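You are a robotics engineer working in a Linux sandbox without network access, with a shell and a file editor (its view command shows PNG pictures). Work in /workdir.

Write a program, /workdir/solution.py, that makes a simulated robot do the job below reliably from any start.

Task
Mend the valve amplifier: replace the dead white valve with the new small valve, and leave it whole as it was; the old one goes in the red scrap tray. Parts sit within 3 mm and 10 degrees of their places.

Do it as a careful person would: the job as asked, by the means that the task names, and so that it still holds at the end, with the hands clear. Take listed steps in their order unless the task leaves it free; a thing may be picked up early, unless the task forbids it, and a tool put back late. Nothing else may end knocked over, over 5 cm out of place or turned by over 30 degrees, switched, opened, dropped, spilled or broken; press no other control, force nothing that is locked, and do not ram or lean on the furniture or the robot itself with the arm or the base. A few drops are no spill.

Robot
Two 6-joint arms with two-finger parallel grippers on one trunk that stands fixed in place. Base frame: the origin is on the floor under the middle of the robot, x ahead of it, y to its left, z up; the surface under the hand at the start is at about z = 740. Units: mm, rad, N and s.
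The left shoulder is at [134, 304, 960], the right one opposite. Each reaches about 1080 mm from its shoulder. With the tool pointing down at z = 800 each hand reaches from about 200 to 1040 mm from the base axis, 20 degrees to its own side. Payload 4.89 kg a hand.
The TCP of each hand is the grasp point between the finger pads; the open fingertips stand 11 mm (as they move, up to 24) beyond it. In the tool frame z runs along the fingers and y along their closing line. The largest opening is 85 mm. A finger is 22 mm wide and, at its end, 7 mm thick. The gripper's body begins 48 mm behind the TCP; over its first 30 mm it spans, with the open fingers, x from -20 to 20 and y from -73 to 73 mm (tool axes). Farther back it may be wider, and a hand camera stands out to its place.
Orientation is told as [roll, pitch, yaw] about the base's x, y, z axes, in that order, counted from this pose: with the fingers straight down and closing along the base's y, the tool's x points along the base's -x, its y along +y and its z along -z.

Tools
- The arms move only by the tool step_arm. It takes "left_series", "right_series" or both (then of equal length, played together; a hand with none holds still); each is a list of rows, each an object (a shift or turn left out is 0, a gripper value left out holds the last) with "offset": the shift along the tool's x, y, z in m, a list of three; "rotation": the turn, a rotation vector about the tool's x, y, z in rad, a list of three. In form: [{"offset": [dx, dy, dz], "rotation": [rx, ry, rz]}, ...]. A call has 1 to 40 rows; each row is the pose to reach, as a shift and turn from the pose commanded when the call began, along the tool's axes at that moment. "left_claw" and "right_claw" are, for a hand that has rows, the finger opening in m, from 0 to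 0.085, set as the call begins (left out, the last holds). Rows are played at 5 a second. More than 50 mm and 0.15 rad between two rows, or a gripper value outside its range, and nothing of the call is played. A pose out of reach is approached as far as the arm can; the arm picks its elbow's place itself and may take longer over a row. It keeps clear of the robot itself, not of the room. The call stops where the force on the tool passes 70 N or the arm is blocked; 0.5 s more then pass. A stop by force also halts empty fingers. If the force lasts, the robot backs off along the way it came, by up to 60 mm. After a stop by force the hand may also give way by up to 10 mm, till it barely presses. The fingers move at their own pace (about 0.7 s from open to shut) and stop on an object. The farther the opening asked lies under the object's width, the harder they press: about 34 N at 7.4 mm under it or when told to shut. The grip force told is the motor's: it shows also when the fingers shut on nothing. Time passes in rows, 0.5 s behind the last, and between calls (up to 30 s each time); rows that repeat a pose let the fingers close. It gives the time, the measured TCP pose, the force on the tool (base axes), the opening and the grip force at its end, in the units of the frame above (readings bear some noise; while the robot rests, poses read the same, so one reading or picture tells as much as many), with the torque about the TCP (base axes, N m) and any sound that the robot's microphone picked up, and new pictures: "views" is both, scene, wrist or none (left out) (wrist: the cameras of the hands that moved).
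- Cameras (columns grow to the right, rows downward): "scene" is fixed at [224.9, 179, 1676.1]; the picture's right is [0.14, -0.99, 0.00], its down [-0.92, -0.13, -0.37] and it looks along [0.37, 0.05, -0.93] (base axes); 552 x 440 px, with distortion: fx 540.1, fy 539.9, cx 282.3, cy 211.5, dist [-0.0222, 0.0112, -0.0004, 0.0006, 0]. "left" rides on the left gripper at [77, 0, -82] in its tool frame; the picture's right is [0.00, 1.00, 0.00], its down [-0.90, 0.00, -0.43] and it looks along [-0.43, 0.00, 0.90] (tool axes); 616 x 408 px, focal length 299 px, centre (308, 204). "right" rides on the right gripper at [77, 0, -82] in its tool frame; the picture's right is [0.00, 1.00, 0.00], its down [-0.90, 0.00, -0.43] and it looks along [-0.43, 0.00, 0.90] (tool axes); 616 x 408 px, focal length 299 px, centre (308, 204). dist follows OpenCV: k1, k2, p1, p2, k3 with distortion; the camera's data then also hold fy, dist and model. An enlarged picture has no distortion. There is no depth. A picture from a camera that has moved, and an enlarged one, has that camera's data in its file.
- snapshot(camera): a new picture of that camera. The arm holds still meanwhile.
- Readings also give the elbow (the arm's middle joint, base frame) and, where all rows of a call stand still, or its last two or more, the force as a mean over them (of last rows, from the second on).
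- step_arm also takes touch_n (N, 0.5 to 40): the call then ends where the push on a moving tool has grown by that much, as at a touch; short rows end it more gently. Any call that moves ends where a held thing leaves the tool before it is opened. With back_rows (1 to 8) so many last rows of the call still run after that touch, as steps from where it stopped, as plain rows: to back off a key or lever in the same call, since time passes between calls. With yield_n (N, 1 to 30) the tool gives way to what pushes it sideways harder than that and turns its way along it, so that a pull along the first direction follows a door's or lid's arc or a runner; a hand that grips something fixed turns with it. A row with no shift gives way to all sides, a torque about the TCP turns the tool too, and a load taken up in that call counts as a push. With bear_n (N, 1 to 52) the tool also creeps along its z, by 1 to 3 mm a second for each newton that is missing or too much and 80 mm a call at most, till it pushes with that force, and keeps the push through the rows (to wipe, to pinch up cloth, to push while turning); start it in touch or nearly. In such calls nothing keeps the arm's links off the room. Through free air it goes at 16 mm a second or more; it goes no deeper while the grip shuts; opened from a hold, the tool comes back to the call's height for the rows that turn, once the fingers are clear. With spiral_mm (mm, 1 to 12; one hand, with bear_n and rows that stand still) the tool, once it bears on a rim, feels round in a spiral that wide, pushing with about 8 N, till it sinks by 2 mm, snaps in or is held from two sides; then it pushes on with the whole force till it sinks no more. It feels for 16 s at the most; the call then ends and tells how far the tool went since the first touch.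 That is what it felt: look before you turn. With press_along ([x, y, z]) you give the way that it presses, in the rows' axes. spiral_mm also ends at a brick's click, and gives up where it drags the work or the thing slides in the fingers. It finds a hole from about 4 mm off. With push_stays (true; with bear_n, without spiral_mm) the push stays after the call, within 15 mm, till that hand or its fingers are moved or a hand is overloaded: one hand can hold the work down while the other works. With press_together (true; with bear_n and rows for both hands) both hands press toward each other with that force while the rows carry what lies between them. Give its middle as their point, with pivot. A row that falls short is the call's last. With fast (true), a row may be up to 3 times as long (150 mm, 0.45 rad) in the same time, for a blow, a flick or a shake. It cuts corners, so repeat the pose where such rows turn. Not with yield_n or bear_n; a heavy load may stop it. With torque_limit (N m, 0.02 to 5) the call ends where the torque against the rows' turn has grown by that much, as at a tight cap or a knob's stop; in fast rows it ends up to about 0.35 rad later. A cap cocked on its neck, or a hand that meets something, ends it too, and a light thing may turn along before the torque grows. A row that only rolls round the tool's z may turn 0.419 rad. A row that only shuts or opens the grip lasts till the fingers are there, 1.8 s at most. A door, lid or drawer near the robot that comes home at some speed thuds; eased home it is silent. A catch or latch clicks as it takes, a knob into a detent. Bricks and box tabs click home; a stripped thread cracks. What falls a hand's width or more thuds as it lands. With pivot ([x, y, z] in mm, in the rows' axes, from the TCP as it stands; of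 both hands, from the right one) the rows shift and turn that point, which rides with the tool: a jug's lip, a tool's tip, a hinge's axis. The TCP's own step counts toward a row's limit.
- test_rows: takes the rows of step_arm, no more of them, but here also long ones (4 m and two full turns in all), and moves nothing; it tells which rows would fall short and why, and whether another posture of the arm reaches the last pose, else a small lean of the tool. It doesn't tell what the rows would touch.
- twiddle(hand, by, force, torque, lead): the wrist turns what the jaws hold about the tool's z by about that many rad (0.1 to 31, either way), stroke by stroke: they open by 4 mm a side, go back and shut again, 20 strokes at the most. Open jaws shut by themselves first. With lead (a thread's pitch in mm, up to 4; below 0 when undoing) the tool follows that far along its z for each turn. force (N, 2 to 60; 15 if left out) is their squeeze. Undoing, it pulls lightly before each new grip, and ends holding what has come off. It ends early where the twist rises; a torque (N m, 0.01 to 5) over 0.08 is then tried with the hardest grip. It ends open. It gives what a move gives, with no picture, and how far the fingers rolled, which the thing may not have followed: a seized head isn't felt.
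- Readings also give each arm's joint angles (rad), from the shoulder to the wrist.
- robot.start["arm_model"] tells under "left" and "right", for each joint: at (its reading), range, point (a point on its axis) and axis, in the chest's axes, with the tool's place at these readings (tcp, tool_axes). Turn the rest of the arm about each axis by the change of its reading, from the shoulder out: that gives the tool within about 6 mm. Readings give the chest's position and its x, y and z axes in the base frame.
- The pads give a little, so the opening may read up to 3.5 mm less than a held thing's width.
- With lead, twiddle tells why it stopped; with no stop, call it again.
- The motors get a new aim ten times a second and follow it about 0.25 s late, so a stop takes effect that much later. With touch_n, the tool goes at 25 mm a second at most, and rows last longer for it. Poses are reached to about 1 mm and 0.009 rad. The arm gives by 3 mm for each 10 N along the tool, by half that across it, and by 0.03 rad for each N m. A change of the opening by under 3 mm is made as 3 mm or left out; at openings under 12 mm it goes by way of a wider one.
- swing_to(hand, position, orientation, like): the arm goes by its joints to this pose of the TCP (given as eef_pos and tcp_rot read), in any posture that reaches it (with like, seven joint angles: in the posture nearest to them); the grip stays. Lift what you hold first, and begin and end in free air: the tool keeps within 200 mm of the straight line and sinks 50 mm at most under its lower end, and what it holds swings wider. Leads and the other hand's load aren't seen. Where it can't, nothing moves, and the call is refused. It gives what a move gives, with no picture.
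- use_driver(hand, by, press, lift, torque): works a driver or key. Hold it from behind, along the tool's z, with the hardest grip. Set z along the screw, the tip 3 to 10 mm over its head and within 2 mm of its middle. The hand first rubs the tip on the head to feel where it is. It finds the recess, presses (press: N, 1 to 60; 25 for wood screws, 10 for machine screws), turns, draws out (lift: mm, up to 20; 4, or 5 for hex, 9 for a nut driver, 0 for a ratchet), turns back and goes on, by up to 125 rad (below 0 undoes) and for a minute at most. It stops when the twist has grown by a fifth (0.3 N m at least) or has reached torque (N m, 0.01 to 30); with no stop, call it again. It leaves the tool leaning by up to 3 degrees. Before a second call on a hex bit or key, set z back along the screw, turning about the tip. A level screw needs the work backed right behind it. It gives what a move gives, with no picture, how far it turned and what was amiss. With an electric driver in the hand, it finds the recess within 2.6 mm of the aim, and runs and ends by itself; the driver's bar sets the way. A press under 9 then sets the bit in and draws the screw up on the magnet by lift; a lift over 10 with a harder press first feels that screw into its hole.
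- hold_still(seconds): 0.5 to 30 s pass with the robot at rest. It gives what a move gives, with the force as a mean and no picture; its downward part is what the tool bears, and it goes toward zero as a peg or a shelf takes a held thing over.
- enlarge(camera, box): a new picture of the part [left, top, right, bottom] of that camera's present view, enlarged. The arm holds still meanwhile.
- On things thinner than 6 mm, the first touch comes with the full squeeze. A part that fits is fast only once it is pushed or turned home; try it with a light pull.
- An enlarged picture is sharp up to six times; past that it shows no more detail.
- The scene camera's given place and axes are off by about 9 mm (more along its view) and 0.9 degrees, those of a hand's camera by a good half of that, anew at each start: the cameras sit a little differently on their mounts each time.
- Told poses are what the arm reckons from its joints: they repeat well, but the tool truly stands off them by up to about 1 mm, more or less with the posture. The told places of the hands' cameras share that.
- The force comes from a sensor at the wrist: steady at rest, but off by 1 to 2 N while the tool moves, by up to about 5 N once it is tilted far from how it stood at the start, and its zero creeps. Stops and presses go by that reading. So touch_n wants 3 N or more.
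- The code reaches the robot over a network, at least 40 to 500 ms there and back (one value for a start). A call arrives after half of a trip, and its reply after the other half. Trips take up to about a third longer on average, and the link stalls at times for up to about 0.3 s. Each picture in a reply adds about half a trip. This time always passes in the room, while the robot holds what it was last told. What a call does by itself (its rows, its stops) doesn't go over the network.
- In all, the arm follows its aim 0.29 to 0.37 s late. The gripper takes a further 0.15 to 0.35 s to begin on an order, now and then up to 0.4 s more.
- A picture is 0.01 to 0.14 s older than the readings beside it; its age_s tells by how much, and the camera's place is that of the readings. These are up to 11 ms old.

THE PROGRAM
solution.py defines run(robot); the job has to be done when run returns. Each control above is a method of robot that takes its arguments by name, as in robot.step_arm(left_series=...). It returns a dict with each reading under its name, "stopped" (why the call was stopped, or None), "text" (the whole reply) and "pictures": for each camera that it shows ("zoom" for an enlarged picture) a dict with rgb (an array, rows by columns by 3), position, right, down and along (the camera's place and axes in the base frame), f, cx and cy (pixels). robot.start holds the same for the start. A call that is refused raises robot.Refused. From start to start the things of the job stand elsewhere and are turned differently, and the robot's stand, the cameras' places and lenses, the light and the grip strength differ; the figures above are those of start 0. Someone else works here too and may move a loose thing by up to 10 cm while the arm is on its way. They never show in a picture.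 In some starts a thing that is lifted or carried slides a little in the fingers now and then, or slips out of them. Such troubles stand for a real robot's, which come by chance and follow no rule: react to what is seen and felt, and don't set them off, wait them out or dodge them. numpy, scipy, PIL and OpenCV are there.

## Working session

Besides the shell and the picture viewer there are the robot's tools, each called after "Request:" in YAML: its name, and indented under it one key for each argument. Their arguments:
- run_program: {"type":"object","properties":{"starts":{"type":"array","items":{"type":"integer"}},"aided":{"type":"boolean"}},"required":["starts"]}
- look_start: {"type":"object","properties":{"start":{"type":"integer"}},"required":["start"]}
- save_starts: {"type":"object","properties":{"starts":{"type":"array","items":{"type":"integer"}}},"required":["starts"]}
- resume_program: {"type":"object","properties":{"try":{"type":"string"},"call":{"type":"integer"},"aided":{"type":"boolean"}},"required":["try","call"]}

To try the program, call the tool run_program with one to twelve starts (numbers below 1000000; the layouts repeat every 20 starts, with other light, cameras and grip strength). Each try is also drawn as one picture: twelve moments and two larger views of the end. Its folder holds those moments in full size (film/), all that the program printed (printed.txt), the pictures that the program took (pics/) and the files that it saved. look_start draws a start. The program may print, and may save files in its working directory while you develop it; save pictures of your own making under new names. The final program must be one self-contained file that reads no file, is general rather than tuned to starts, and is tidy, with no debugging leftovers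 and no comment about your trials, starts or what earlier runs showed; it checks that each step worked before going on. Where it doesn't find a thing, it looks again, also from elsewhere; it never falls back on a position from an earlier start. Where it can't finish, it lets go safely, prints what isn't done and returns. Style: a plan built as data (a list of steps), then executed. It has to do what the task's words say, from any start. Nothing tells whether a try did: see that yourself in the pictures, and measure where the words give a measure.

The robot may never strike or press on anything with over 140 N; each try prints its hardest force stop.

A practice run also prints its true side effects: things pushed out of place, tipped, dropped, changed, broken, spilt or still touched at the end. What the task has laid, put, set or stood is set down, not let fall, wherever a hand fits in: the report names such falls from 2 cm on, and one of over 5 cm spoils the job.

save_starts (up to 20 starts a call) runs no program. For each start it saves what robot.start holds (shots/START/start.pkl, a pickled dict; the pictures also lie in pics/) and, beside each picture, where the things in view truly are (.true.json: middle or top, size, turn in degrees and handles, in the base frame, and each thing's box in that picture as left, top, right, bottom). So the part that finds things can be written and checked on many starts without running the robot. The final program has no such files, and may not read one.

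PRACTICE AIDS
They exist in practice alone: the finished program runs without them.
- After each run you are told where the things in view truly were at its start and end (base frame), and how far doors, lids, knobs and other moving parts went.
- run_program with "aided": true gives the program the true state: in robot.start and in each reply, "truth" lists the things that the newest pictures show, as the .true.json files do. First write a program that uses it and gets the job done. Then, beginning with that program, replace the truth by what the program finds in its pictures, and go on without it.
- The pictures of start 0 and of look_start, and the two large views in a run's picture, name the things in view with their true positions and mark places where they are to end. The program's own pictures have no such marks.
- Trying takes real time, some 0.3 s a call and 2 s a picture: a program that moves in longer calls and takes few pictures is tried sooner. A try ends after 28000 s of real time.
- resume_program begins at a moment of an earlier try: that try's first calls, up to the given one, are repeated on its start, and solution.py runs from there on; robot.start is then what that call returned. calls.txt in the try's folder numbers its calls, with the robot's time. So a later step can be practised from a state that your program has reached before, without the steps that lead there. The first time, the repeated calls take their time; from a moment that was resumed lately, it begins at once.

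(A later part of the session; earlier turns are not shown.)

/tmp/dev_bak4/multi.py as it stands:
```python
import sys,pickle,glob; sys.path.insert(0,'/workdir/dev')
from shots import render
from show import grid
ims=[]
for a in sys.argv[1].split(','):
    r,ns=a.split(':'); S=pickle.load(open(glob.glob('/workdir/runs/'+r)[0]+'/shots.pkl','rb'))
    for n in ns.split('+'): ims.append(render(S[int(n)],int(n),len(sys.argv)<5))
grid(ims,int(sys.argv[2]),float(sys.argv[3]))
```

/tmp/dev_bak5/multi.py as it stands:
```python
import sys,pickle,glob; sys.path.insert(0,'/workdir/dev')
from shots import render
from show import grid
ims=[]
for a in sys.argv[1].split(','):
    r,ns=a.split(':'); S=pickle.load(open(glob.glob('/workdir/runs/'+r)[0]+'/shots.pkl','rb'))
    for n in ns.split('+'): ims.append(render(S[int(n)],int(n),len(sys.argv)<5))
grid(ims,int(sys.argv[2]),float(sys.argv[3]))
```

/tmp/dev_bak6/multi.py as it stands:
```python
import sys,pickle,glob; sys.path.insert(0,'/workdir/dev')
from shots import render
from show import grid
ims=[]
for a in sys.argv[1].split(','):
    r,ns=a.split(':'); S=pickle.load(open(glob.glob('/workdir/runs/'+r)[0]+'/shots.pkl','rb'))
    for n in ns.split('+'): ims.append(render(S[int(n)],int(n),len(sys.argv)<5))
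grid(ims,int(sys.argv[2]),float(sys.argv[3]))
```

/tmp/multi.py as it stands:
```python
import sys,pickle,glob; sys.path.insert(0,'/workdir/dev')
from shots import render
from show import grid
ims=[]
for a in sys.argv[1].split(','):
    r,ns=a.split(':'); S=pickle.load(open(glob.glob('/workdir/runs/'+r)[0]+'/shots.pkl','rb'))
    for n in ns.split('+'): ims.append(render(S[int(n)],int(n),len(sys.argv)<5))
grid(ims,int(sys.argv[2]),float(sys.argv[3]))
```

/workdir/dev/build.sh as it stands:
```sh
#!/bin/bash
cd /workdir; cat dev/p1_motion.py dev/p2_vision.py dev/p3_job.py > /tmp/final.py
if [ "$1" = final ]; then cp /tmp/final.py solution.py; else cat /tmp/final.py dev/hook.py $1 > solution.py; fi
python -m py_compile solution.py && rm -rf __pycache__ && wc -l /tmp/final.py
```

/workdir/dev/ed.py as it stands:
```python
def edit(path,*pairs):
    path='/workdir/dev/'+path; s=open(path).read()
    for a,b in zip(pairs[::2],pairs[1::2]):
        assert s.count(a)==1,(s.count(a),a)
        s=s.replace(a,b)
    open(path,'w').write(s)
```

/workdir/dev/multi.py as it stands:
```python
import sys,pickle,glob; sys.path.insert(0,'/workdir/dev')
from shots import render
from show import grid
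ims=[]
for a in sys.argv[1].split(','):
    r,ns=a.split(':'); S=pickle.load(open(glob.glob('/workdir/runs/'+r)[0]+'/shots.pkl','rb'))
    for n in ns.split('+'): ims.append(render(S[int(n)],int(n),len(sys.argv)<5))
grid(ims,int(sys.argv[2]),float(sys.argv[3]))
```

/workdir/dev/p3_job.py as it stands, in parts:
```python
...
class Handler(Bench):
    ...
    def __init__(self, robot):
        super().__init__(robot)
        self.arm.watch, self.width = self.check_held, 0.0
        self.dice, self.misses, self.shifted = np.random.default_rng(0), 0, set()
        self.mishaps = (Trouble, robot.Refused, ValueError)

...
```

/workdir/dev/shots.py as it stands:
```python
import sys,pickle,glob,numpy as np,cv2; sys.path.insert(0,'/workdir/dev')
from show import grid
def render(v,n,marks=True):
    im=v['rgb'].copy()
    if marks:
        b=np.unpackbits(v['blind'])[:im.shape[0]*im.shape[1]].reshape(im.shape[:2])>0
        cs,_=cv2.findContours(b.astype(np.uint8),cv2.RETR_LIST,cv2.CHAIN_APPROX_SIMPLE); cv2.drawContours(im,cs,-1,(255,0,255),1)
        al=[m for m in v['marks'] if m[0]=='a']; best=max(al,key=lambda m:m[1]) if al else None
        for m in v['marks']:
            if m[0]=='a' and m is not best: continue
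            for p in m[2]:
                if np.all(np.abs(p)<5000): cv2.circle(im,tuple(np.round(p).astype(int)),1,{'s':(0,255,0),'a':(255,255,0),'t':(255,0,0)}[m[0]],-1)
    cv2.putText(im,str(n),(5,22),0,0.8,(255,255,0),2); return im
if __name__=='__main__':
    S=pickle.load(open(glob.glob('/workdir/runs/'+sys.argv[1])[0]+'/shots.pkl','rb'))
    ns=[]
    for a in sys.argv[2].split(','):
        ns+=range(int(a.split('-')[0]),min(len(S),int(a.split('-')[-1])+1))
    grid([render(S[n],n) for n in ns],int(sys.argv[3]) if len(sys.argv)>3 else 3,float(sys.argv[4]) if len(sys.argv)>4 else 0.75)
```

```bash
cd /workdir; grep -h "MOVED" runs/034_*/log.txt | head; grep -n "truth valve block" runs/034_start253/log.txt; grep -n -B22 -A3 "stripe is not" runs/034_start251/log.txt | cut -c1-170; grep -h "hunt" runs/034_*/log.txt | awk '{for(i=1;i<=NF;i++) if($i=="mid") print (($0 ~ /,/)?"many":"one"), $(i-1)}' | sort | awk '{a[$1]=a[$1]" "$2} END{for(k in a) print k,a[k]}'
```

```text
5:[  0   0.0]    truth valve block [639.0, 444.0, 751.0] -72.0 0
244:[112 284.5]    truth valve block [642.0, 443.0, 751.0] -80.0 0
284-[131 313.2]  held new valve in tool [-3.7  0.4 68.5] z[  -3    0 -100] x[100   0  -3]
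285-[131 313.2]   stripe 53 0.11 -119.0
286-[132 319.4]   arm 18 {} [679.1, 391.9, 851.3] [0.0, -0.029, 0.265] F [0.2, 0.3, -0.3] o 28.9  
287-[132 319.4]    truth new small valve [681.0, 393.0, 832.0] -28.0 2
288-[132 319.4]  reach cost 0.10 [678.7 391.8 851.3] z[   3    1 -100] x[-97 -26  -3] cpu 0.1
289-[133 319.4]   align 54 0.63 [681.4 393.2 788. ] z[  2   0 100] x[-97 -26   2]
290-[133 319.4]  held new valve in tool [-0.7  0.7 63.4] z[  -5    0 -100] x[100   0  -5]
291-[134 319.4]   search [55] hole 0.74 [682.  393.9 740. ] -5
292-[134 319.4]   align 55 0.67 [683.9 393.1 740. ] z[  0   0 100] x[100  -9   0]
293-[134 319.4]   search [55] hole 0.74 [682.1 394.  740. ] -6
294-[134 319.4]   align 55 0.67 [683.9 393.1 740. ] z[  0   0 100] x[ 99 -10   0]
295-[134 319.4]   pinpoint 55 hole 0.84 [683.9 393.1 740. ]
296-[135 322.1]   arm 2 {} [680.8, 392.2, 852.1] [0.004, -0.044, 0.265] F [0.1, 0.1, -0.5] o 28.9  
297-[135 322.1]    truth new small valve [683.0, 393.0, 833.0] -28.0 3
298-[136 325.9]   arm 23 {'touch_n': 5} [680.4, 392.2, 811.0] [0.004, -0.044, 0.265] F [0.0, 0.3, 0.6] o 28.9 stopped in row 16 (left hand): the force on the tool changed
299-[136 325.9]    truth new small valve [682.0, 393.0, 792.0] -28.0 3
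300-[137 327.7]   arm 3 {'left_claw': 0.042} [680.4, 392.2, 811.0] [0.004, -0.044, 0.265] F [-0.3, 0.2, 0.5] o 42.4  
301-[137 327.7]    truth new small valve [684.0, 394.0, 791.0] -28.0 0
302-[137 327.7]  note new valve standing mid [684.2 393.7 791. ] z[  0.   0. 100.]
303-[138 329.9]   arm 7 {} [678.3, 391.2, 865.5] [0.004, -0.044, 0.265] F [0.0, 0.1, -0.3] o 42.4  
304-[139 329.9]   align 56 0.76 [683.4 393.3 748. ] z[  0   0 100] x[-97 -26   0]
305-[139 329.9]   align 56 0.72 [683.  393.2 748.9] z[  0   0 100] x[-97 -26   0]
306:[139 329.9] PRINT push the new valve home: the new valve's stripe is not to be seen
307-[139 329.9] STEP push the new valve home
308-[139 329.9]  note new valve lost mid [684.2 393.7 791. ] z[  0.   0. 100.]
309-[140 333.6]   arm 12 {'left_claw': 0.085} [670.4, 380.8, 841.7] [-0.204, -0.25, 1.569] F [0.1, 0.3, -0.1] o 84.8  
many  0.78 0.79 0.81 0.81 0.81 0.83 0.83 0.83 0.83 0.83 0.83 0.83 0.83 0.84 0.84 0.84 0.84 0.84 0.85 0.85 0.85 0.85 0.85 0.86 0.86 0.86 0.86 0.86 0.86 0.86 0.87 0.87 0.87 0.87 0.87 0.87 0.88 0.88 0.88 0.89 0.89 0.89 0.89 0.90 0.91 0.91
one  0.22 0.37 0.39 0.41 0.43 0.45 0.45 0.46 0.46 0.46 0.47 0.47 0.48 0.50 0.52 0.54 0.57 0.66 0.72 0.73 0.76 0.76 0.79 0.83 0.83 0.83 0.84 0.90
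```

```bash
cd /workdir; grep -n "stripe \|truth new" runs/034_start251/log.txt | sed -n 8,40p | cut -c1-120; sed -n 232,250p runs/034_start253/log.txt | cut -c1-170
```

```text
196:[ 91 223.4]    truth new small valve [575.0, 294.0, 756.0] -131.0 92
216:[103 256.7]    truth new small valve [575.0, 294.0, 756.0] -132.0 92
221:[105 259.8]    truth new small valve [575.0, 294.0, 795.0] -132.0 92
225:[107 267.4]    truth new small valve [688.0, 398.0, 822.0] -146.0 0
235:[110 270.2]    truth new small valve [687.0, 395.0, 821.0] -146.0 7
237:[111 273.1]    truth new small valve [687.0, 395.0, 793.0] -146.0 7
240:[112 275.0]    truth new small valve [684.0, 392.0, 791.0] -146.0 0
251:[116 280.2]   stripe 46 0.02 -115.6
256:[118 283.8]   stripe 47 0.01 -170.3
261:[120 289.3]   stripe 48 0.01 -14.5
270:[125 303.3]    truth new small valve [683.0, 392.0, 791.0] -146.0 1
275:[127 306.3]    truth new small valve [683.0, 392.0, 820.0] -146.0 1
279:[129 313.2]    truth new small valve [722.0, 115.0, 872.0] -43.0 6
285:[131 313.2]   stripe 53 0.11 -119.0
287:[132 319.4]    truth new small valve [681.0, 393.0, 832.0] -28.0 2
297:[135 322.1]    truth new small valve [683.0, 393.0, 833.0] -28.0 3
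299:[136 325.9]    truth new small valve [682.0, 393.0, 792.0] -28.0 3
301:[137 327.7]    truth new small valve [684.0, 394.0, 791.0] -28.0 0
306:[139 329.9] PRINT push the new valve home: the new valve's stripe is not to be seen
313:[141 333.6]   stripe 57 1.28 -118.2
322:[146 342.2]    truth new small valve [684.0, 393.0, 791.0] -28.0 0
327:[148 345.2]    truth new small valve [684.0, 393.0, 821.0] -28.0 0
331:[150 350.6]    truth new small valve [724.0, 115.0, 869.0] -89.0 0
337:[152 350.6]   stripe 62 1.17 -179.4
340:[153 353.7]    truth new small valve [725.0, 115.0, 858.0] -90.0 1
346:[155 353.7]   stripe 64 1.19 -179.8
350:[157 359.3]    truth new small valve [725.0, 115.0, 840.0] -90.0 0
352:[158 361.3]    truth new small valve [725.0, 115.0, 839.0] -90.0 0
361:[162 368.7]   stripe 65 1.18 179.7
[108 261.2]  held new valve in tool [40.   0.1 46.3] z[-75   0 -66] x[ 66   0 -75]
[109 261.2]   search [44] hole 0.71 [639.2 443.2 740. ] 19
[109 261.2]   align 44 0.99 [638.9 444.5 740. ] z[  0   0 100] x[94 33  0]
[109 261.2]   search [44] hole 0.71 [639.  443.1 740. ] 19
[109 261.2]   align 44 0.99 [638.9 444.5 740. ] z[  0   0 100] x[95 32  0]
[109 261.2]   pinpoint 44 hole 1.06 [638.9 444.5 740. ]
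[110 263.7]   arm 2 {} [630.7, 444.2, 844.3] [-0.005, -0.85, 0.005] F [1.9, -3.0, -2.6] o 28.3  
[110 263.7]    truth new small valve [642.0, 444.0, 825.0] 169.0 2
[111 266.0]   arm 21 {'touch_n': 5} [630.9, 444.6, 820.4] [-0.005, -0.85, 0.005] F [2.4, -2.6, -2.4] o 28.3 stopped in row 8 (left hand): the force on the tool changed by
[111 266.0]    truth new small valve [642.0, 444.0, 801.0] 169.0 2
[112 284.5]   arm 3 {'bear_n': 6, 'spiral_mm': 4} [630.8, 444.4, 810.4] [0.0, -0.859, 0.01] F [3.2, -1.7, 3.8] o 28.3  
[112 284.5]    truth new small valve [642.0, 444.0, 791.0] 170.0 0
[112 284.5]    truth valve block [642.0, 443.0, 751.0] -80.0 0
[113 286.8]   arm 3 {'left_claw': 0.042} [630.7, 444.5, 810.4] [-0.002, -0.859, 0.012] F [1.8, -2.8, -2.2] o 42.4  
[113 286.8]  note new valve standing mid [639.3 444.2 791. ] z[  0.   0. 100.]
[114 289.0]   arm 7 {} [588.6, 444.1, 844.3] [-0.002, -0.847, 0.003] F [2.2, -2.7, -2.7] o 42.4  
[115 289.0]   align 45 0.77 [641.4 444.5 748.5] z[  0   0 100] x[-100    0    0]
[115 289.0]   align 45 0.76 [640.2 444.5 749.2] z[  0   0 100] x[-100    0    0]
[115 289.0] STEP push the new valve home
```

```bash
cd /workdir; python - <<'EOF'
import sys; sys.path.insert(0,'dev')
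from ed import edit
edit('p3_job.py','(Trouble, robot.Refused, ValueError)','(Trouble, robot.Refused, ValueError, cv2.error)')
EOF
cat dev/x_drop.py; dev/build.sh dev/x_drop.py
```

```text
# ---- development only: let parts fall now and then
import random as _random
_rng = _random.Random(); _budget = [4]; _play = Arm.play; _seen = {}
def _play2(self, poses, claw=None, **o):
    job = _jobs[0] if _jobs else None
    if job and self is job.arm and job.held and claw is None and not o and len(poses) > 6 and _budget[0] and _seen.get(job.held.name, 0) < 2 \
            and _rng.random() < (0.55 if apart(poses[0], poses[-1]) > 40 else 0.06):
        _budget[0] -= 1; _seen[job.held.name] = _seen.get(job.held.name, 0) + 1; k = _rng.randrange(1, len(poses) - 2); shut = 2 * job.held.kind.radius - 10
        _play(self, poses[:k]); _say("INJECT", job.held.name, middle(job.held.kind, job.held_pose())); _print("x: DROP " + job.held.name)
        watch, self.watch = self.watch, None
        _play(self, poses[k:k + 2], claw=self.opening + 10); self.watch = watch
        _play(self, [self.aim] * 2, claw=shut)
        return _play(self, poses[k + 2:])
    return _play(self, poses, claw, **o)
Arm.play = _play2

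1835 /tmp/final.py
```

Request:
run_program:
  starts: [260,261,262,263,264,266,254,255]
  aided: true

```text
start 260: the program ran to its end; ended at 550 s after 226 calls; force stops 0; side effects: none; picture: runs/035_start260/film.png
truly, at the start (base frame, mm): big power valve middle [575.0, 332.0, 848.0], turned -90.0 degrees; big power valve middle [575.0, 392.0, 848.0], turned -90.0 degrees; new small valve middle [561.0, 504.0, 756.0], turned -46.0 degrees; blue shielding can middle [575.0, 215.0, 841.0], turned -90.0 degrees; dead white valve middle [575.0, 215.0, 839.0], turned -90.0 degrees; scrap tray top [541.0, 18.0, 744.0], turned -101.0 degrees; red scrap tray middle [541.0, 18.0, 756.0], turned -101.0 degrees; yellow jack plug middle [588.0, -93.0, 747.0], turned 179.0 degrees; red jack plug middle [544.0, -111.0, 747.0], turned 179.0 degrees; green jack plug middle [632.0, -109.0, 747.0], turned 179.0 degrees; purple jack plug middle [676.0, -99.0, 747.0], turned 179.0 degrees; valve amplifier chassis middle [606.0, 270.0, 803.0], turned -90.0 degrees; valve block middle [705.0, 521.0, 751.0], turned -90.0 degrees
truly, at the end (base frame, mm): big power valve middle [575.0, 332.0, 848.0], turned -90.0 degrees; big power valve middle [575.0, 392.0, 848.0], turned -90.0 degrees; new small valve middle [575.0, 215.0, 839.0], turned -91.0 degrees; blue shielding can middle [575.0, 215.0, 841.0], turned -60.0 degrees; dead white valve middle [542.0, 19.0, 760.0], turned 79.0 degrees; scrap tray top [541.0, 18.0, 744.0], turned -101.0 degrees; valve amplifier chassis middle [606.0, 270.0, 803.0], turned -90.0 degrees; red jack plug middle [544.0, -111.0, 747.0], turned 179.0 degrees; valve block middle [705.0, 521.0, 751.0], turned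 -90.0 degrees
x: DROP can
x: DROP new valve
stand the new valve in its block: the new valve has slipped out of the fingers
x: DROP new valve
stand the new valve in its block: the new valve has slipped out of the fingers
stand the new valve in its block: the new valve has slipped out of the fingers
The valve is replaced.

start 261: the program ran to its end; ended at 509 s after 212 calls; force stops 0; side effects: none; picture: runs/035_start261/film.png
truly, at the start (base frame, mm): big power valve middle [825.0, 232.0, 848.0], turned -90.0 degrees; big power valve middle [825.0, 292.0, 848.0], turned -90.0 degrees; new small valve middle [772.0, 471.0, 756.0], turned 113.0 degrees; blue shielding can middle [825.0, 115.0, 841.0], turned -90.0 degrees; dead white valve middle [825.0, 115.0, 839.0], turned -90.0 degrees; scrap tray top [773.0, -78.0, 744.0], turned -92.0 degrees; red scrap tray middle [773.0, -78.0, 756.0], turned -92.0 degrees; red jack plug middle [794.0, -211.0, 747.0], turned 179.0 degrees; yellow jack plug middle [838.0, -193.0, 747.0], turned 179.0 degrees
truly, at the end (base frame, mm): big power valve middle [825.0, 232.0, 848.0], turned -90.0 degrees; big power valve middle [825.0, 292.0, 848.0], turned -90.0 degrees; new small valve middle [825.0, 115.0, 839.0], turned -91.0 degrees; blue shielding can middle [825.0, 115.0, 841.0], turned -90.0 degrees; dead white valve middle [773.0, -71.0, 760.0], turned 92.0 degrees; scrap tray top [773.0, -78.0, 744.0], turned -92.0 degrees; valve block middle [835.0, 392.0, 751.0], turned -98.0 degrees; valve amplifier chassis middle [856.0, 170.0, 803.0], turned -90.0 degrees
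x: DROP new valve
stand the new valve in its block: the new valve has slipped out of the fingers
x: DROP new valve
stand the new valve in its block: the new valve has slipped out of the fingers
The valve is replaced.

start 262: the program ran to its end; ended at 635 s after 282 calls; force stops 0; side effects: none; picture: runs/035_start262/film.png
truly, at the start (base frame, mm): big power valve middle [725.0, 332.0, 848.0], turned -90.0 degrees; big power valve middle [725.0, 392.0, 848.0], turned -90.0 degrees; new small valve middle [883.0, 558.0, 756.0], turned 102.0 degrees; blue shielding can middle [725.0, 215.0, 841.0], turned -90.0 degrees; dead white valve middle [725.0, 215.0, 839.0], turned -90.0 degrees; scrap tray top [733.0, 14.0, 744.0], turned -81.0 degrees; valve block middle [626.0, 505.0, 751.0], turned -84.0 degrees; red scrap tray middle [733.0, 14.0, 756.0], turned -81.0 degrees; red jack plug middle [694.0, -111.0, 747.0], turned 179.0 degrees; yellow jack plug middle [738.0, -93.0, 747.0], turned 179.0 degrees; green jack plug middle [782.0, -109.0, 747.0], turned 179.0 degrees; purple jack plug middle [826.0, -99.0, 747.0], turned 179.0 degrees; valve amplifier chassis middle [756.0, 270.0, 803.0], turned -90.0 degrees
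truly, at the end (base frame, mm): big power valve middle [725.0, 332.0, 849.0], turned -91.0 degrees; big power valve middle [725.0, 392.0, 848.0], turned -90.0 degrees; new small valve middle [725.0, 215.0, 839.0], turned -91.0 degrees; blue shielding can middle [725.0, 215.0, 841.0], turned 87.0 degrees; dead white valve middle [731.0, 21.0, 760.0], turned 101.0 degrees; scrap tray top [733.0, 14.0, 744.0], turned -81.0 degrees; valve block middle [626.0, 505.0, 751.0], turned -83.0 degrees; valve amplifier chassis middle [756.0, 270.0, 803.0], turned -90.0 degrees
x: DROP can
take the can off and stand it aside: the can has slipped out of the fingers
x: DROP can
take the can off and stand it aside: the can has slipped out of the fingers
x: DROP new valve
x: DROP new valve
stand the new valve in its block: the new valve has slipped out of the fingers
The valve is replaced.

start 263: the program ran to its end; ended at 635 s after 258 calls; force stops 0; side effects: none; picture: runs/035_start263/film.png
truly, at the start (base frame, mm): big power valve middle [625.0, 332.0, 848.0], turned -90.0 degrees; big power valve middle [625.0, 392.0, 848.0], turned -90.0 degrees; new small valve middle [721.0, 613.0, 756.0], turned 40.0 degrees; blue shielding can middle [625.0, 215.0, 841.0], turned -90.0 degrees; dead white valve middle [625.0, 215.0, 839.0], turned -90.0 degrees; scrap tray top [566.0, 22.0, 744.0], turned -100.0 degrees; red scrap tray middle [566.0, 22.0, 756.0], turned -100.0 degrees; valve block middle [633.0, 497.0, 751.0], turned -82.0 degrees; red jack plug middle [594.0, -111.0, 747.0], turned 179.0 degrees; yellow jack plug middle [638.0, -93.0, 747.0], turned 179.0 degrees; green jack plug middle [682.0, -109.0, 747.0], turned 179.0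 degrees; purple jack plug middle [726.0, -99.0, 747.0], turned 179.0 degrees; valve amplifier chassis middle [656.0, 270.0, 803.0], turned -90.0 degrees
truly, at the end (base frame, mm): big power valve middle [625.0, 332.0, 848.0], turned -90.0 degrees; big power valve middle [625.0, 392.0, 848.0], turned -90.0 degrees; new small valve middle [625.0, 215.0, 839.0], turned -88.0 degrees; blue shielding can middle [625.0, 215.0, 841.0], turned -90.0 degrees; dead white valve middle [570.0, 30.0, 760.0], turned 83.0 degrees; scrap tray top [566.0, 22.0, 744.0], turned -100.0 degrees; valve block middle [633.0, 497.0, 751.0], turned -82.0 degrees; valve amplifier chassis middle [656.0, 270.0, 803.0], turned -90.0 degrees
x: DROP new valve
push the new valve home: the new valve has slipped out of the fingers
x: DROP new valve
push the new valve home: the new valve has slipped out of the fingers
x: DROP can
put the can back on: the can has slipped out of the fingers
The valve is replaced.

start 264: the program ran to its end; ended at 660 s after 281 calls; force stops 0; side effects: none; picture: runs/035_start264/film.png
truly, at the start (base frame, mm): big power valve middle [675.0, 232.0, 848.0], turned -90.0 degrees; big power valve middle [675.0, 292.0, 848.0], turned -90.0 degrees; new small valve middle [495.0, 314.0, 756.0], turned -118.0 degrees; blue shielding can middle [675.0, 115.0, 841.0], turned -90.0 degrees; dead white valve middle [675.0, 115.0, 839.0], turned -90.0 degrees; scrap tray top [602.0, -85.0, 744.0], turned -88.0 degrees; red scrap tray middle [602.0, -85.0, 756.0], turned -88.0 degrees; red jack plug middle [644.0, -211.0, 747.0], turned 179.0 degrees; yellow jack plug middle [688.0, -193.0, 747.0], turned 179.0 degrees; valve amplifier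 chassis middle [706.0, 170.0, 803.0], turned -90.0 degrees; green jack plug middle [732.0, -209.0, 747.0], turned 179.0 degrees; purple jack plug middle [776.0, -199.0, 747.0], turned 179.0 degrees
truly, at the end (base frame, mm): big power valve middle [675.0, 232.0, 848.0], turned -90.0 degrees; big power valve middle [675.0, 292.0, 848.0], turned -90.0 degrees; new small valve middle [675.0, 115.0, 839.0], turned -92.0 degrees; blue shielding can middle [675.0, 115.0, 841.0], turned -90.0 degrees; dead white valve middle [597.0, -76.0, 760.0], turned 96.0 degrees; scrap tray top [602.0, -85.0, 744.0], turned -88.0 degrees; valve amplifier chassis middle [706.0, 170.0, 803.0], turned -90.0 degrees; red jack plug middle [644.0, -211.0, 747.0], turned 179.0 degrees; valve block middle [783.0, 444.0, 751.0], turned -100.0 degrees
x: DROP can
x: DROP dead valve
lay the dead valve in the red tray: the dead valve has slipped out of the fingers
x: DROP dead valve
lay the dead valve in the red tray: the dead valve has slipped out of the fingers
x: DROP new valve
stand the new valve in its block: the new valve has slipped out of the fingers
stand the new valve in its block: the block is not where it was
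stand the new valve in its block: the block is not where it was
The valve is replaced.

start 266: the program ran to its end; ended at 1131 s after 405 calls; force stops 0; side effects: valve shield on the floor; picture: runs/035_start266/film.png
truly, at the start (base frame, mm): big power valve middle [625.0, 332.0, 848.0], turned -90.0 degrees; big power valve middle [625.0, 392.0, 848.0], turned -90.0 degrees; new small valve middle [751.0, 545.0, 756.0], turned -177.0 degrees; blue shielding can middle [625.0, 215.0, 841.0], turned -90.0 degrees; dead white valve middle [625.0, 215.0, 839.0], turned -90.0 degrees; scrap tray top [704.0, 27.0, 744.0], turned -80.0 degrees; valve block middle [610.0, 503.0, 751.0], turned -106.0 degrees; red jack plug middle [594.0, -111.0, 747.0], turned 179.0 degrees; valve amplifier chassis middle [656.0, 270.0, 803.0], turned -90.0 degrees; yellow jack plug middle [638.0, -93.0, 747.0], turned 179.0 degrees; red scrap tray middle [704.0, 27.0, 756.0], turned -80.0 degrees
truly, at the end (base frame, mm): big power valve middle [625.0, 332.0, 848.0], turned -90.0 degrees; big power valve middle [625.0, 392.0, 848.0], turned -90.0 degrees; new small valve middle [751.0, 545.0, 756.0], turned -177.0 degrees; blue shielding can middle [406.0, -159.0, 21.0], turned -31.0 degrees; dead white valve middle [625.0, 215.0, 839.0], turned -90.0 degrees; scrap tray top [704.0, 27.0, 744.0], turned -80.0 degrees; valve leaflet middle [916.0, 364.0, 873.0], turned -85.0 degrees; valve block middle [610.0, 503.0, 751.0], turned -106.0 degrees; valve amplifier chassis middle [656.0, 270.0, 803.0], turned -90.0 degrees
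x: DROP can
take the can off and stand it aside: the can has slipped out of the fingers
take the can off and stand it aside: the can is not to be seen
take the can off and stand it aside: the can is not to be seen
take the can off and stand it aside: the can is not to be seen
take the can off and stand it aside: the can is not to be seen
take the can off and stand it aside: the can is not to be seen
take the can off and stand it aside: the can is not to be seen
take the can off and stand it aside: the can is not to be seen
take the can off and stand it aside: the can is not to be seen
take the can off and stand it aside: the can is not to be seen
Not done: take the can off and stand it aside; find the way round that the socket is keyed; lay the dead valve in the red tray; see where the block is now; stand the new valve in its block; push the new valve home; put the can back on; see that the dead valve is still in the tray; draw the hand back

start 254: the program ran to its end; ended at 1820 s after 578 calls; force stops 0; side effects: none; picture: runs/035_start254/film.png
truly, at the start (base frame, mm): big power valve middle [725.0, 232.0, 848.0], turned -90.0 degrees; big power valve middle [725.0, 292.0, 848.0], turned -90.0 degrees; new small valve middle [922.0, 461.0, 756.0], turned -8.0 degrees; blue shielding can middle [725.0, 115.0, 841.0], turned -90.0 degrees; dead white valve middle [725.0, 115.0, 839.0], turned -90.0 degrees; scrap tray top [627.0, -87.0, 744.0], turned -83.0 degrees; red scrap tray middle [627.0, -87.0, 756.0], turned -83.0 degrees; red jack plug middle [694.0, -211.0, 747.0], turned 179.0 degrees; yellow jack plug middle [738.0, -193.0, 747.0], turned 179.0 degrees; green jack plug middle [782.0, -209.0, 747.0], turned 179.0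 degrees; valve block middle [729.0, 446.0, 751.0], turned -113.0 degrees
truly, at the end (base frame, mm): big power valve middle [725.0, 232.0, 848.0], turned -90.0 degrees; big power valve middle [725.0, 292.0, 848.0], turned -90.0 degrees; new small valve middle [1072.0, 506.0, 756.0], turned 0.0 degrees; blue shielding can middle [576.0, 158.0, 786.0], turned -40.0 degrees; dead white valve middle [626.0, -78.0, 760.0], turned 101.0 degrees; scrap tray top [627.0, -87.0, 744.0], turned -83.0 degrees; red scrap tray middle [627.0, -87.0, 756.0], turned -83.0 degrees; red jack plug middle [694.0, -211.0, 747.0], turned 179.0 degrees; yellow jack plug middle [738.0, -193.0, 747.0], turned 179.0 degrees; green jack plug middle [782.0, -209.0, 747.0], turned 179.0 degrees; valve amplifier chassis middle [756.0, 170.0, 803.0], turned -90.0 degrees; purple jack plug middle [826.0, -199.0, 747.0], turned 179.0 degrees
x: DROP can
take the can off and stand it aside: the can has slipped out of the fingers
x: DROP can
take the can off and stand it aside: the can has slipped out of the fingers
x: DROP new valve
stand the new valve in its block: the new valve has slipped out of the fingers
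stand the new valve in its block: the new valve is not to be seen
stand the new valve in its block: the new valve is not to be seen
stand the new valve in its block: the new valve is not to be seen
stand the new valve in its block: the new valve is not to be seen
stand the new valve in its block: the new valve is not to be seen
stand the new valve in its block: the new valve is not to be seen
stand the new valve in its block: the new valve is not to be seen
stand the new valve in its block: the new valve is not to be seen
stand the new valve in its block: the new valve is not to be seen
Not done: stand the new valve in its block; push the new valve home; put the can back on; see that the dead valve is still in the tray; draw the hand back

start 255: the program ran to its end; ended at 375 s after 181 calls; force stops 0; side effects: none; picture: runs/035_start255/film.png
truly, at the start (base frame, mm): big power valve middle [625.0, 232.0, 848.0], turned -90.0 degrees; big power valve middle [625.0, 292.0, 848.0], turned -90.0 degrees; new small valve middle [534.0, 455.0, 756.0], turned 133.0 degrees; blue shielding can middle [625.0, 115.0, 841.0], turned -90.0 degrees; dead white valve middle [625.0, 115.0, 839.0], turned -90.0 degrees; scrap tray top [620.0, -64.0, 744.0], turned -87.0 degrees; red scrap tray middle [620.0, -64.0, 756.0], turned -87.0 degrees; yellow jack plug middle [638.0, -193.0, 747.0], turned 179.0 degrees; red jack plug middle [594.0, -211.0, 747.0], turned 179.0 degrees; valve block middle [565.0, 407.0, 751.0], turned -115.0 degrees; valve amplifier chassis middle [656.0, 170.0, 803.0], turned -90.0 degrees; green jack plug middle [682.0, -209.0, 747.0], turned 179.0 degrees; purple jack plug middle [726.0, -199.0, 747.0], turned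 179.0 degrees
truly, at the end (base frame, mm): big power valve middle [625.0, 232.0, 848.0], turned -90.0 degrees; big power valve middle [625.0, 292.0, 848.0], turned -90.0 degrees; new small valve middle [625.0, 115.0, 839.0], turned -91.0 degrees; blue shielding can middle [625.0, 115.0, 841.0], turned -90.0 degrees; dead white valve middle [605.0, -49.0, 760.0], turned 94.0 degrees; scrap tray top [620.0, -64.0, 744.0], turned -87.0 degrees; valve block middle [565.0, 407.0, 751.0], turned -115.0 degrees; valve amplifier chassis middle [656.0, 170.0, 803.0], turned -90.0 degrees; red jack plug middle [594.0, -211.0, 747.0], turned 179.0 degrees; yellow jack plug middle [638.0, -193.0, 747.0], turned 179.0 degrees
x: DROP dead valve
lay the dead valve in the red tray: the dead valve has slipped out of the fingers
x: DROP can
The valve is replaced.
```

```bash
cd /workdir; grep -n "MOVED" runs/035_*/log.txt | head; grep -n -B8 "MOVED" runs/035_start262/log.txt | cut -c1-170 | head -30; grep -n -B3 -A6 "INJECT" runs/035_start266/log.txt | cut -c1-170; python dev/multi.py 034_start256:3+4+5+6+7+8 3 0.8
```

```text
runs/035_start262/log.txt:256:[125 304.8]    MOVED big power valve [725.0, 332.0, 848.0] -90.0 0 -> [725.0, 332.0, 849.0] -91.0 0
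248-[121 289.3]  reach cost 0.26 [716.   56.5 889.2] z[  5 -14 -99] x[-36  92 -15] cpu 0.0
249-[123 292.9]   arm 12 {'left_claw': 0.085} [754.5, 13.3, 895.4] [0.002, 0.349, -0.002] F [-0.2, -0.6, -0.4] o 85.3  
250-[123 292.9]  reach cost 0.12 [754.3  13.2 895.6] z[-34   0 -94] x[-94   0  34] cpu 0.0
251-[124 292.9]   hunt [47, 48, 49] 0.85 mid [731.4  20.9 760.9] [-98. -20.  -2.] w 0.64
252-[124 292.9]   align 47 0.72 [773.3  28.9 760.6] z[-98 -19   3] x[  3   1 100]
253-[124 292.9]  note dead valve tray mid [731.1  20.5 761.8] z[-98. -19.   3.]
254-[124 292.9] STEP see where the block is now
255-[125 304.8]   arm 16 {'left_claw': 0.085} [649.3, 504.4, 875.9] [0.0, 0.352, -0.002] F [-0.1, -0.9, -0.1] o 85.3  pop
256:[125 304.8]    MOVED big power valve [725.0, 332.0, 848.0] -90.0 0 -> [725.0, 332.0, 849.0] -91.0 0
89-[ 41  96.2]  held can in tool [ 0.6 -0.1 67.9] z[  -2    0 -100] x[100   0  -2]
90-[ 42  98.9]   arm 4 {} [524.6, 244.6, 962.4] [-0.002, -0.01, 0.004] F [0.6, -0.1, -0.3] o 40.3  
91-[ 42  98.9]    truth blue shielding can [524.0, 245.0, 940.0] -90.0 0
92:[ 42  98.9] INJECT can [525.  244.5 940.5]
93-[ 43 100.8]   arm 2 {'left_claw': 0.0503} [474.3, 260.2, 962.1] [0.002, -0.017, 0.003] F [0.6, -0.1, -0.2] o 50.4  thud
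94-[ 43 100.8]    truth blue shielding can [466.0, 140.0, 761.0] -130.0 90
95-[ 44 102.4]   arm 2 {'left_claw': 0.03} [474.3, 260.2, 962.1] [0.002, -0.017, 0.003] F [0.7, 0.0, -0.3] o 29.7  
96-[ 44 102.4]    truth blue shielding can [318.0, -34.0, 761.0] 50.0 90
97-[ 44 102.4]  note can lost mid [474.8 260.2 940.2] z[ -0.  -0. 100.]
98-[ 45 104.3]   arm 2 {'left_claw': 0.057} [474.1, 260.2, 1012.5] [0.002, -0.017, 0.003] F [0.3, -0.2, -0.8] o 57.7  thud, thud
```

View /workdir/pics/m.png

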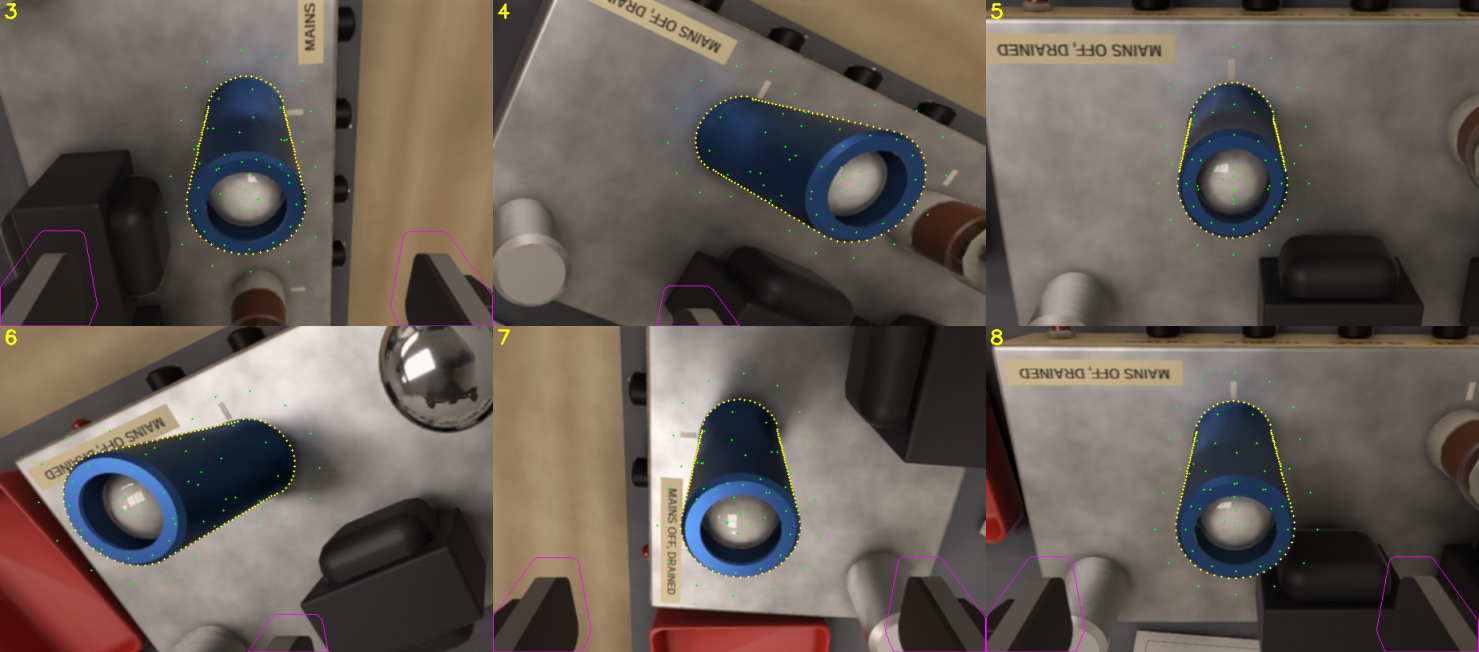

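```bash
cd /workdir; grep -n " pop" runs/0[23]*/log.txt | awk -F'arm ' '{split($2,a," "); if (a[1]>3 && $2 ~ /left_claw/) print}' | cut -c1-200; echo; grep -n -B3 -A1 " pop" runs/033_start236/log.txt | cut -c1-170
```

```text
runs/027_start216/log.txt:65:[ 28  59.5]   arm 14 {'left_claw': 0.057} [625.4, 115.1, 918.3] [-0.002, 0.002, -0.002] F [-0.2, 0.0, 0.1] o 57.3  pop
runs/028_start218/log.txt:117:[ 53 115.1]   arm 27 {'left_claw': 0.048} [467.9, 115.8, 887.4] [0.002, 0.995, -3.14] F [-0.9, 3.7, -1.6] o 48.3  pop
runs/031_start228/log.txt:65:[ 28  55.5]   arm 10 {'left_claw': 0.057} [825.0, 115.5, 918.0] [0.003, 0.002, 0.004] F [0.2, 0.0, -0.1] o 57.3  pop
runs/033_start236/log.txt:65:[ 28  65.6]   arm 14 {'left_claw': 0.057} [624.2, 115.5, 918.1] [0.004, 0.0, -0.001] F [0.5, -0.4, -0.2] o 57.1  pop
runs/035_start262/log.txt:255:[125 304.8]   arm 16 {'left_claw': 0.085} [649.3, 504.4, 875.9] [0.0, 0.352, -0.002] F [-0.1, -0.9, -0.1] o 85.3  pop

62-[ 27  58.0]   align 10 0.77 [623.4 548.2 757.6] z[ 13 -99  -1] x[  0  -1 100]
63-[ 27  58.0]  note new valve lying mid [628.8 505.5 757.4] z[ 13. -99.  -1.]
64-[ 27  58.0] STEP take the can off and stand it aside
65:[ 28  65.6]   arm 14 {'left_claw': 0.057} [624.2, 115.5, 918.1] [0.004, 0.0, -0.001] F [0.5, -0.4, -0.2] o 57.1  pop
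66-[ 28  65.6]  reach cost 0.04 [624.9 115.8 918. ] z[   0    0 -100] x[-100    0    0] cpu 0.1
--
73-[ 32  72.9]  held can in tool [-0.6  0.  68.3] z[   1    0 -100] x[100   0   1]
74-[ 33  72.9]   align 14 0.96 [625.5 115.7 794.7] z[  1   0 100] x[-100    0    1]
75-[ 33  72.9]  held can in tool [-0.9  0.6 68.1] z[   0    0 -100] x[100   0   0]
76:[ 34  77.5]   arm 14 {} [624.6, 115.8, 962.8] [-0.003, 0.004, -0.002] F [0.4, -0.1, -0.4] o 40.4  pop
77-[ 34  77.5]    truth blue shielding can [624.0, 116.0, 941.0] -90.0 0
--
114-[ 50 118.1]  held dead valve in tool [41.6  0.  49.7] z[-77   0 -64] x[ 49  64 -59]
115-[ 51 118.1]   align 20 0.99 [626.1 116.4 796.7] z[ -1  -1 100] x[-100    0   -1]
116-[ 51 118.1]  held dead valve in tool [40.3 -0.1 50.2] z[-76   0 -65] x[ 50  64 -58]
117:[ 52 121.6]   arm 8 {} [616.6, 108.5, 884.1] [0.002, -0.874, 0.693] F [0.1, -0.1, -0.8] o 28.8  pop
118-[ 52 121.6]    truth dead white valve [625.0, 116.0, 863.0] -90.0 0
```

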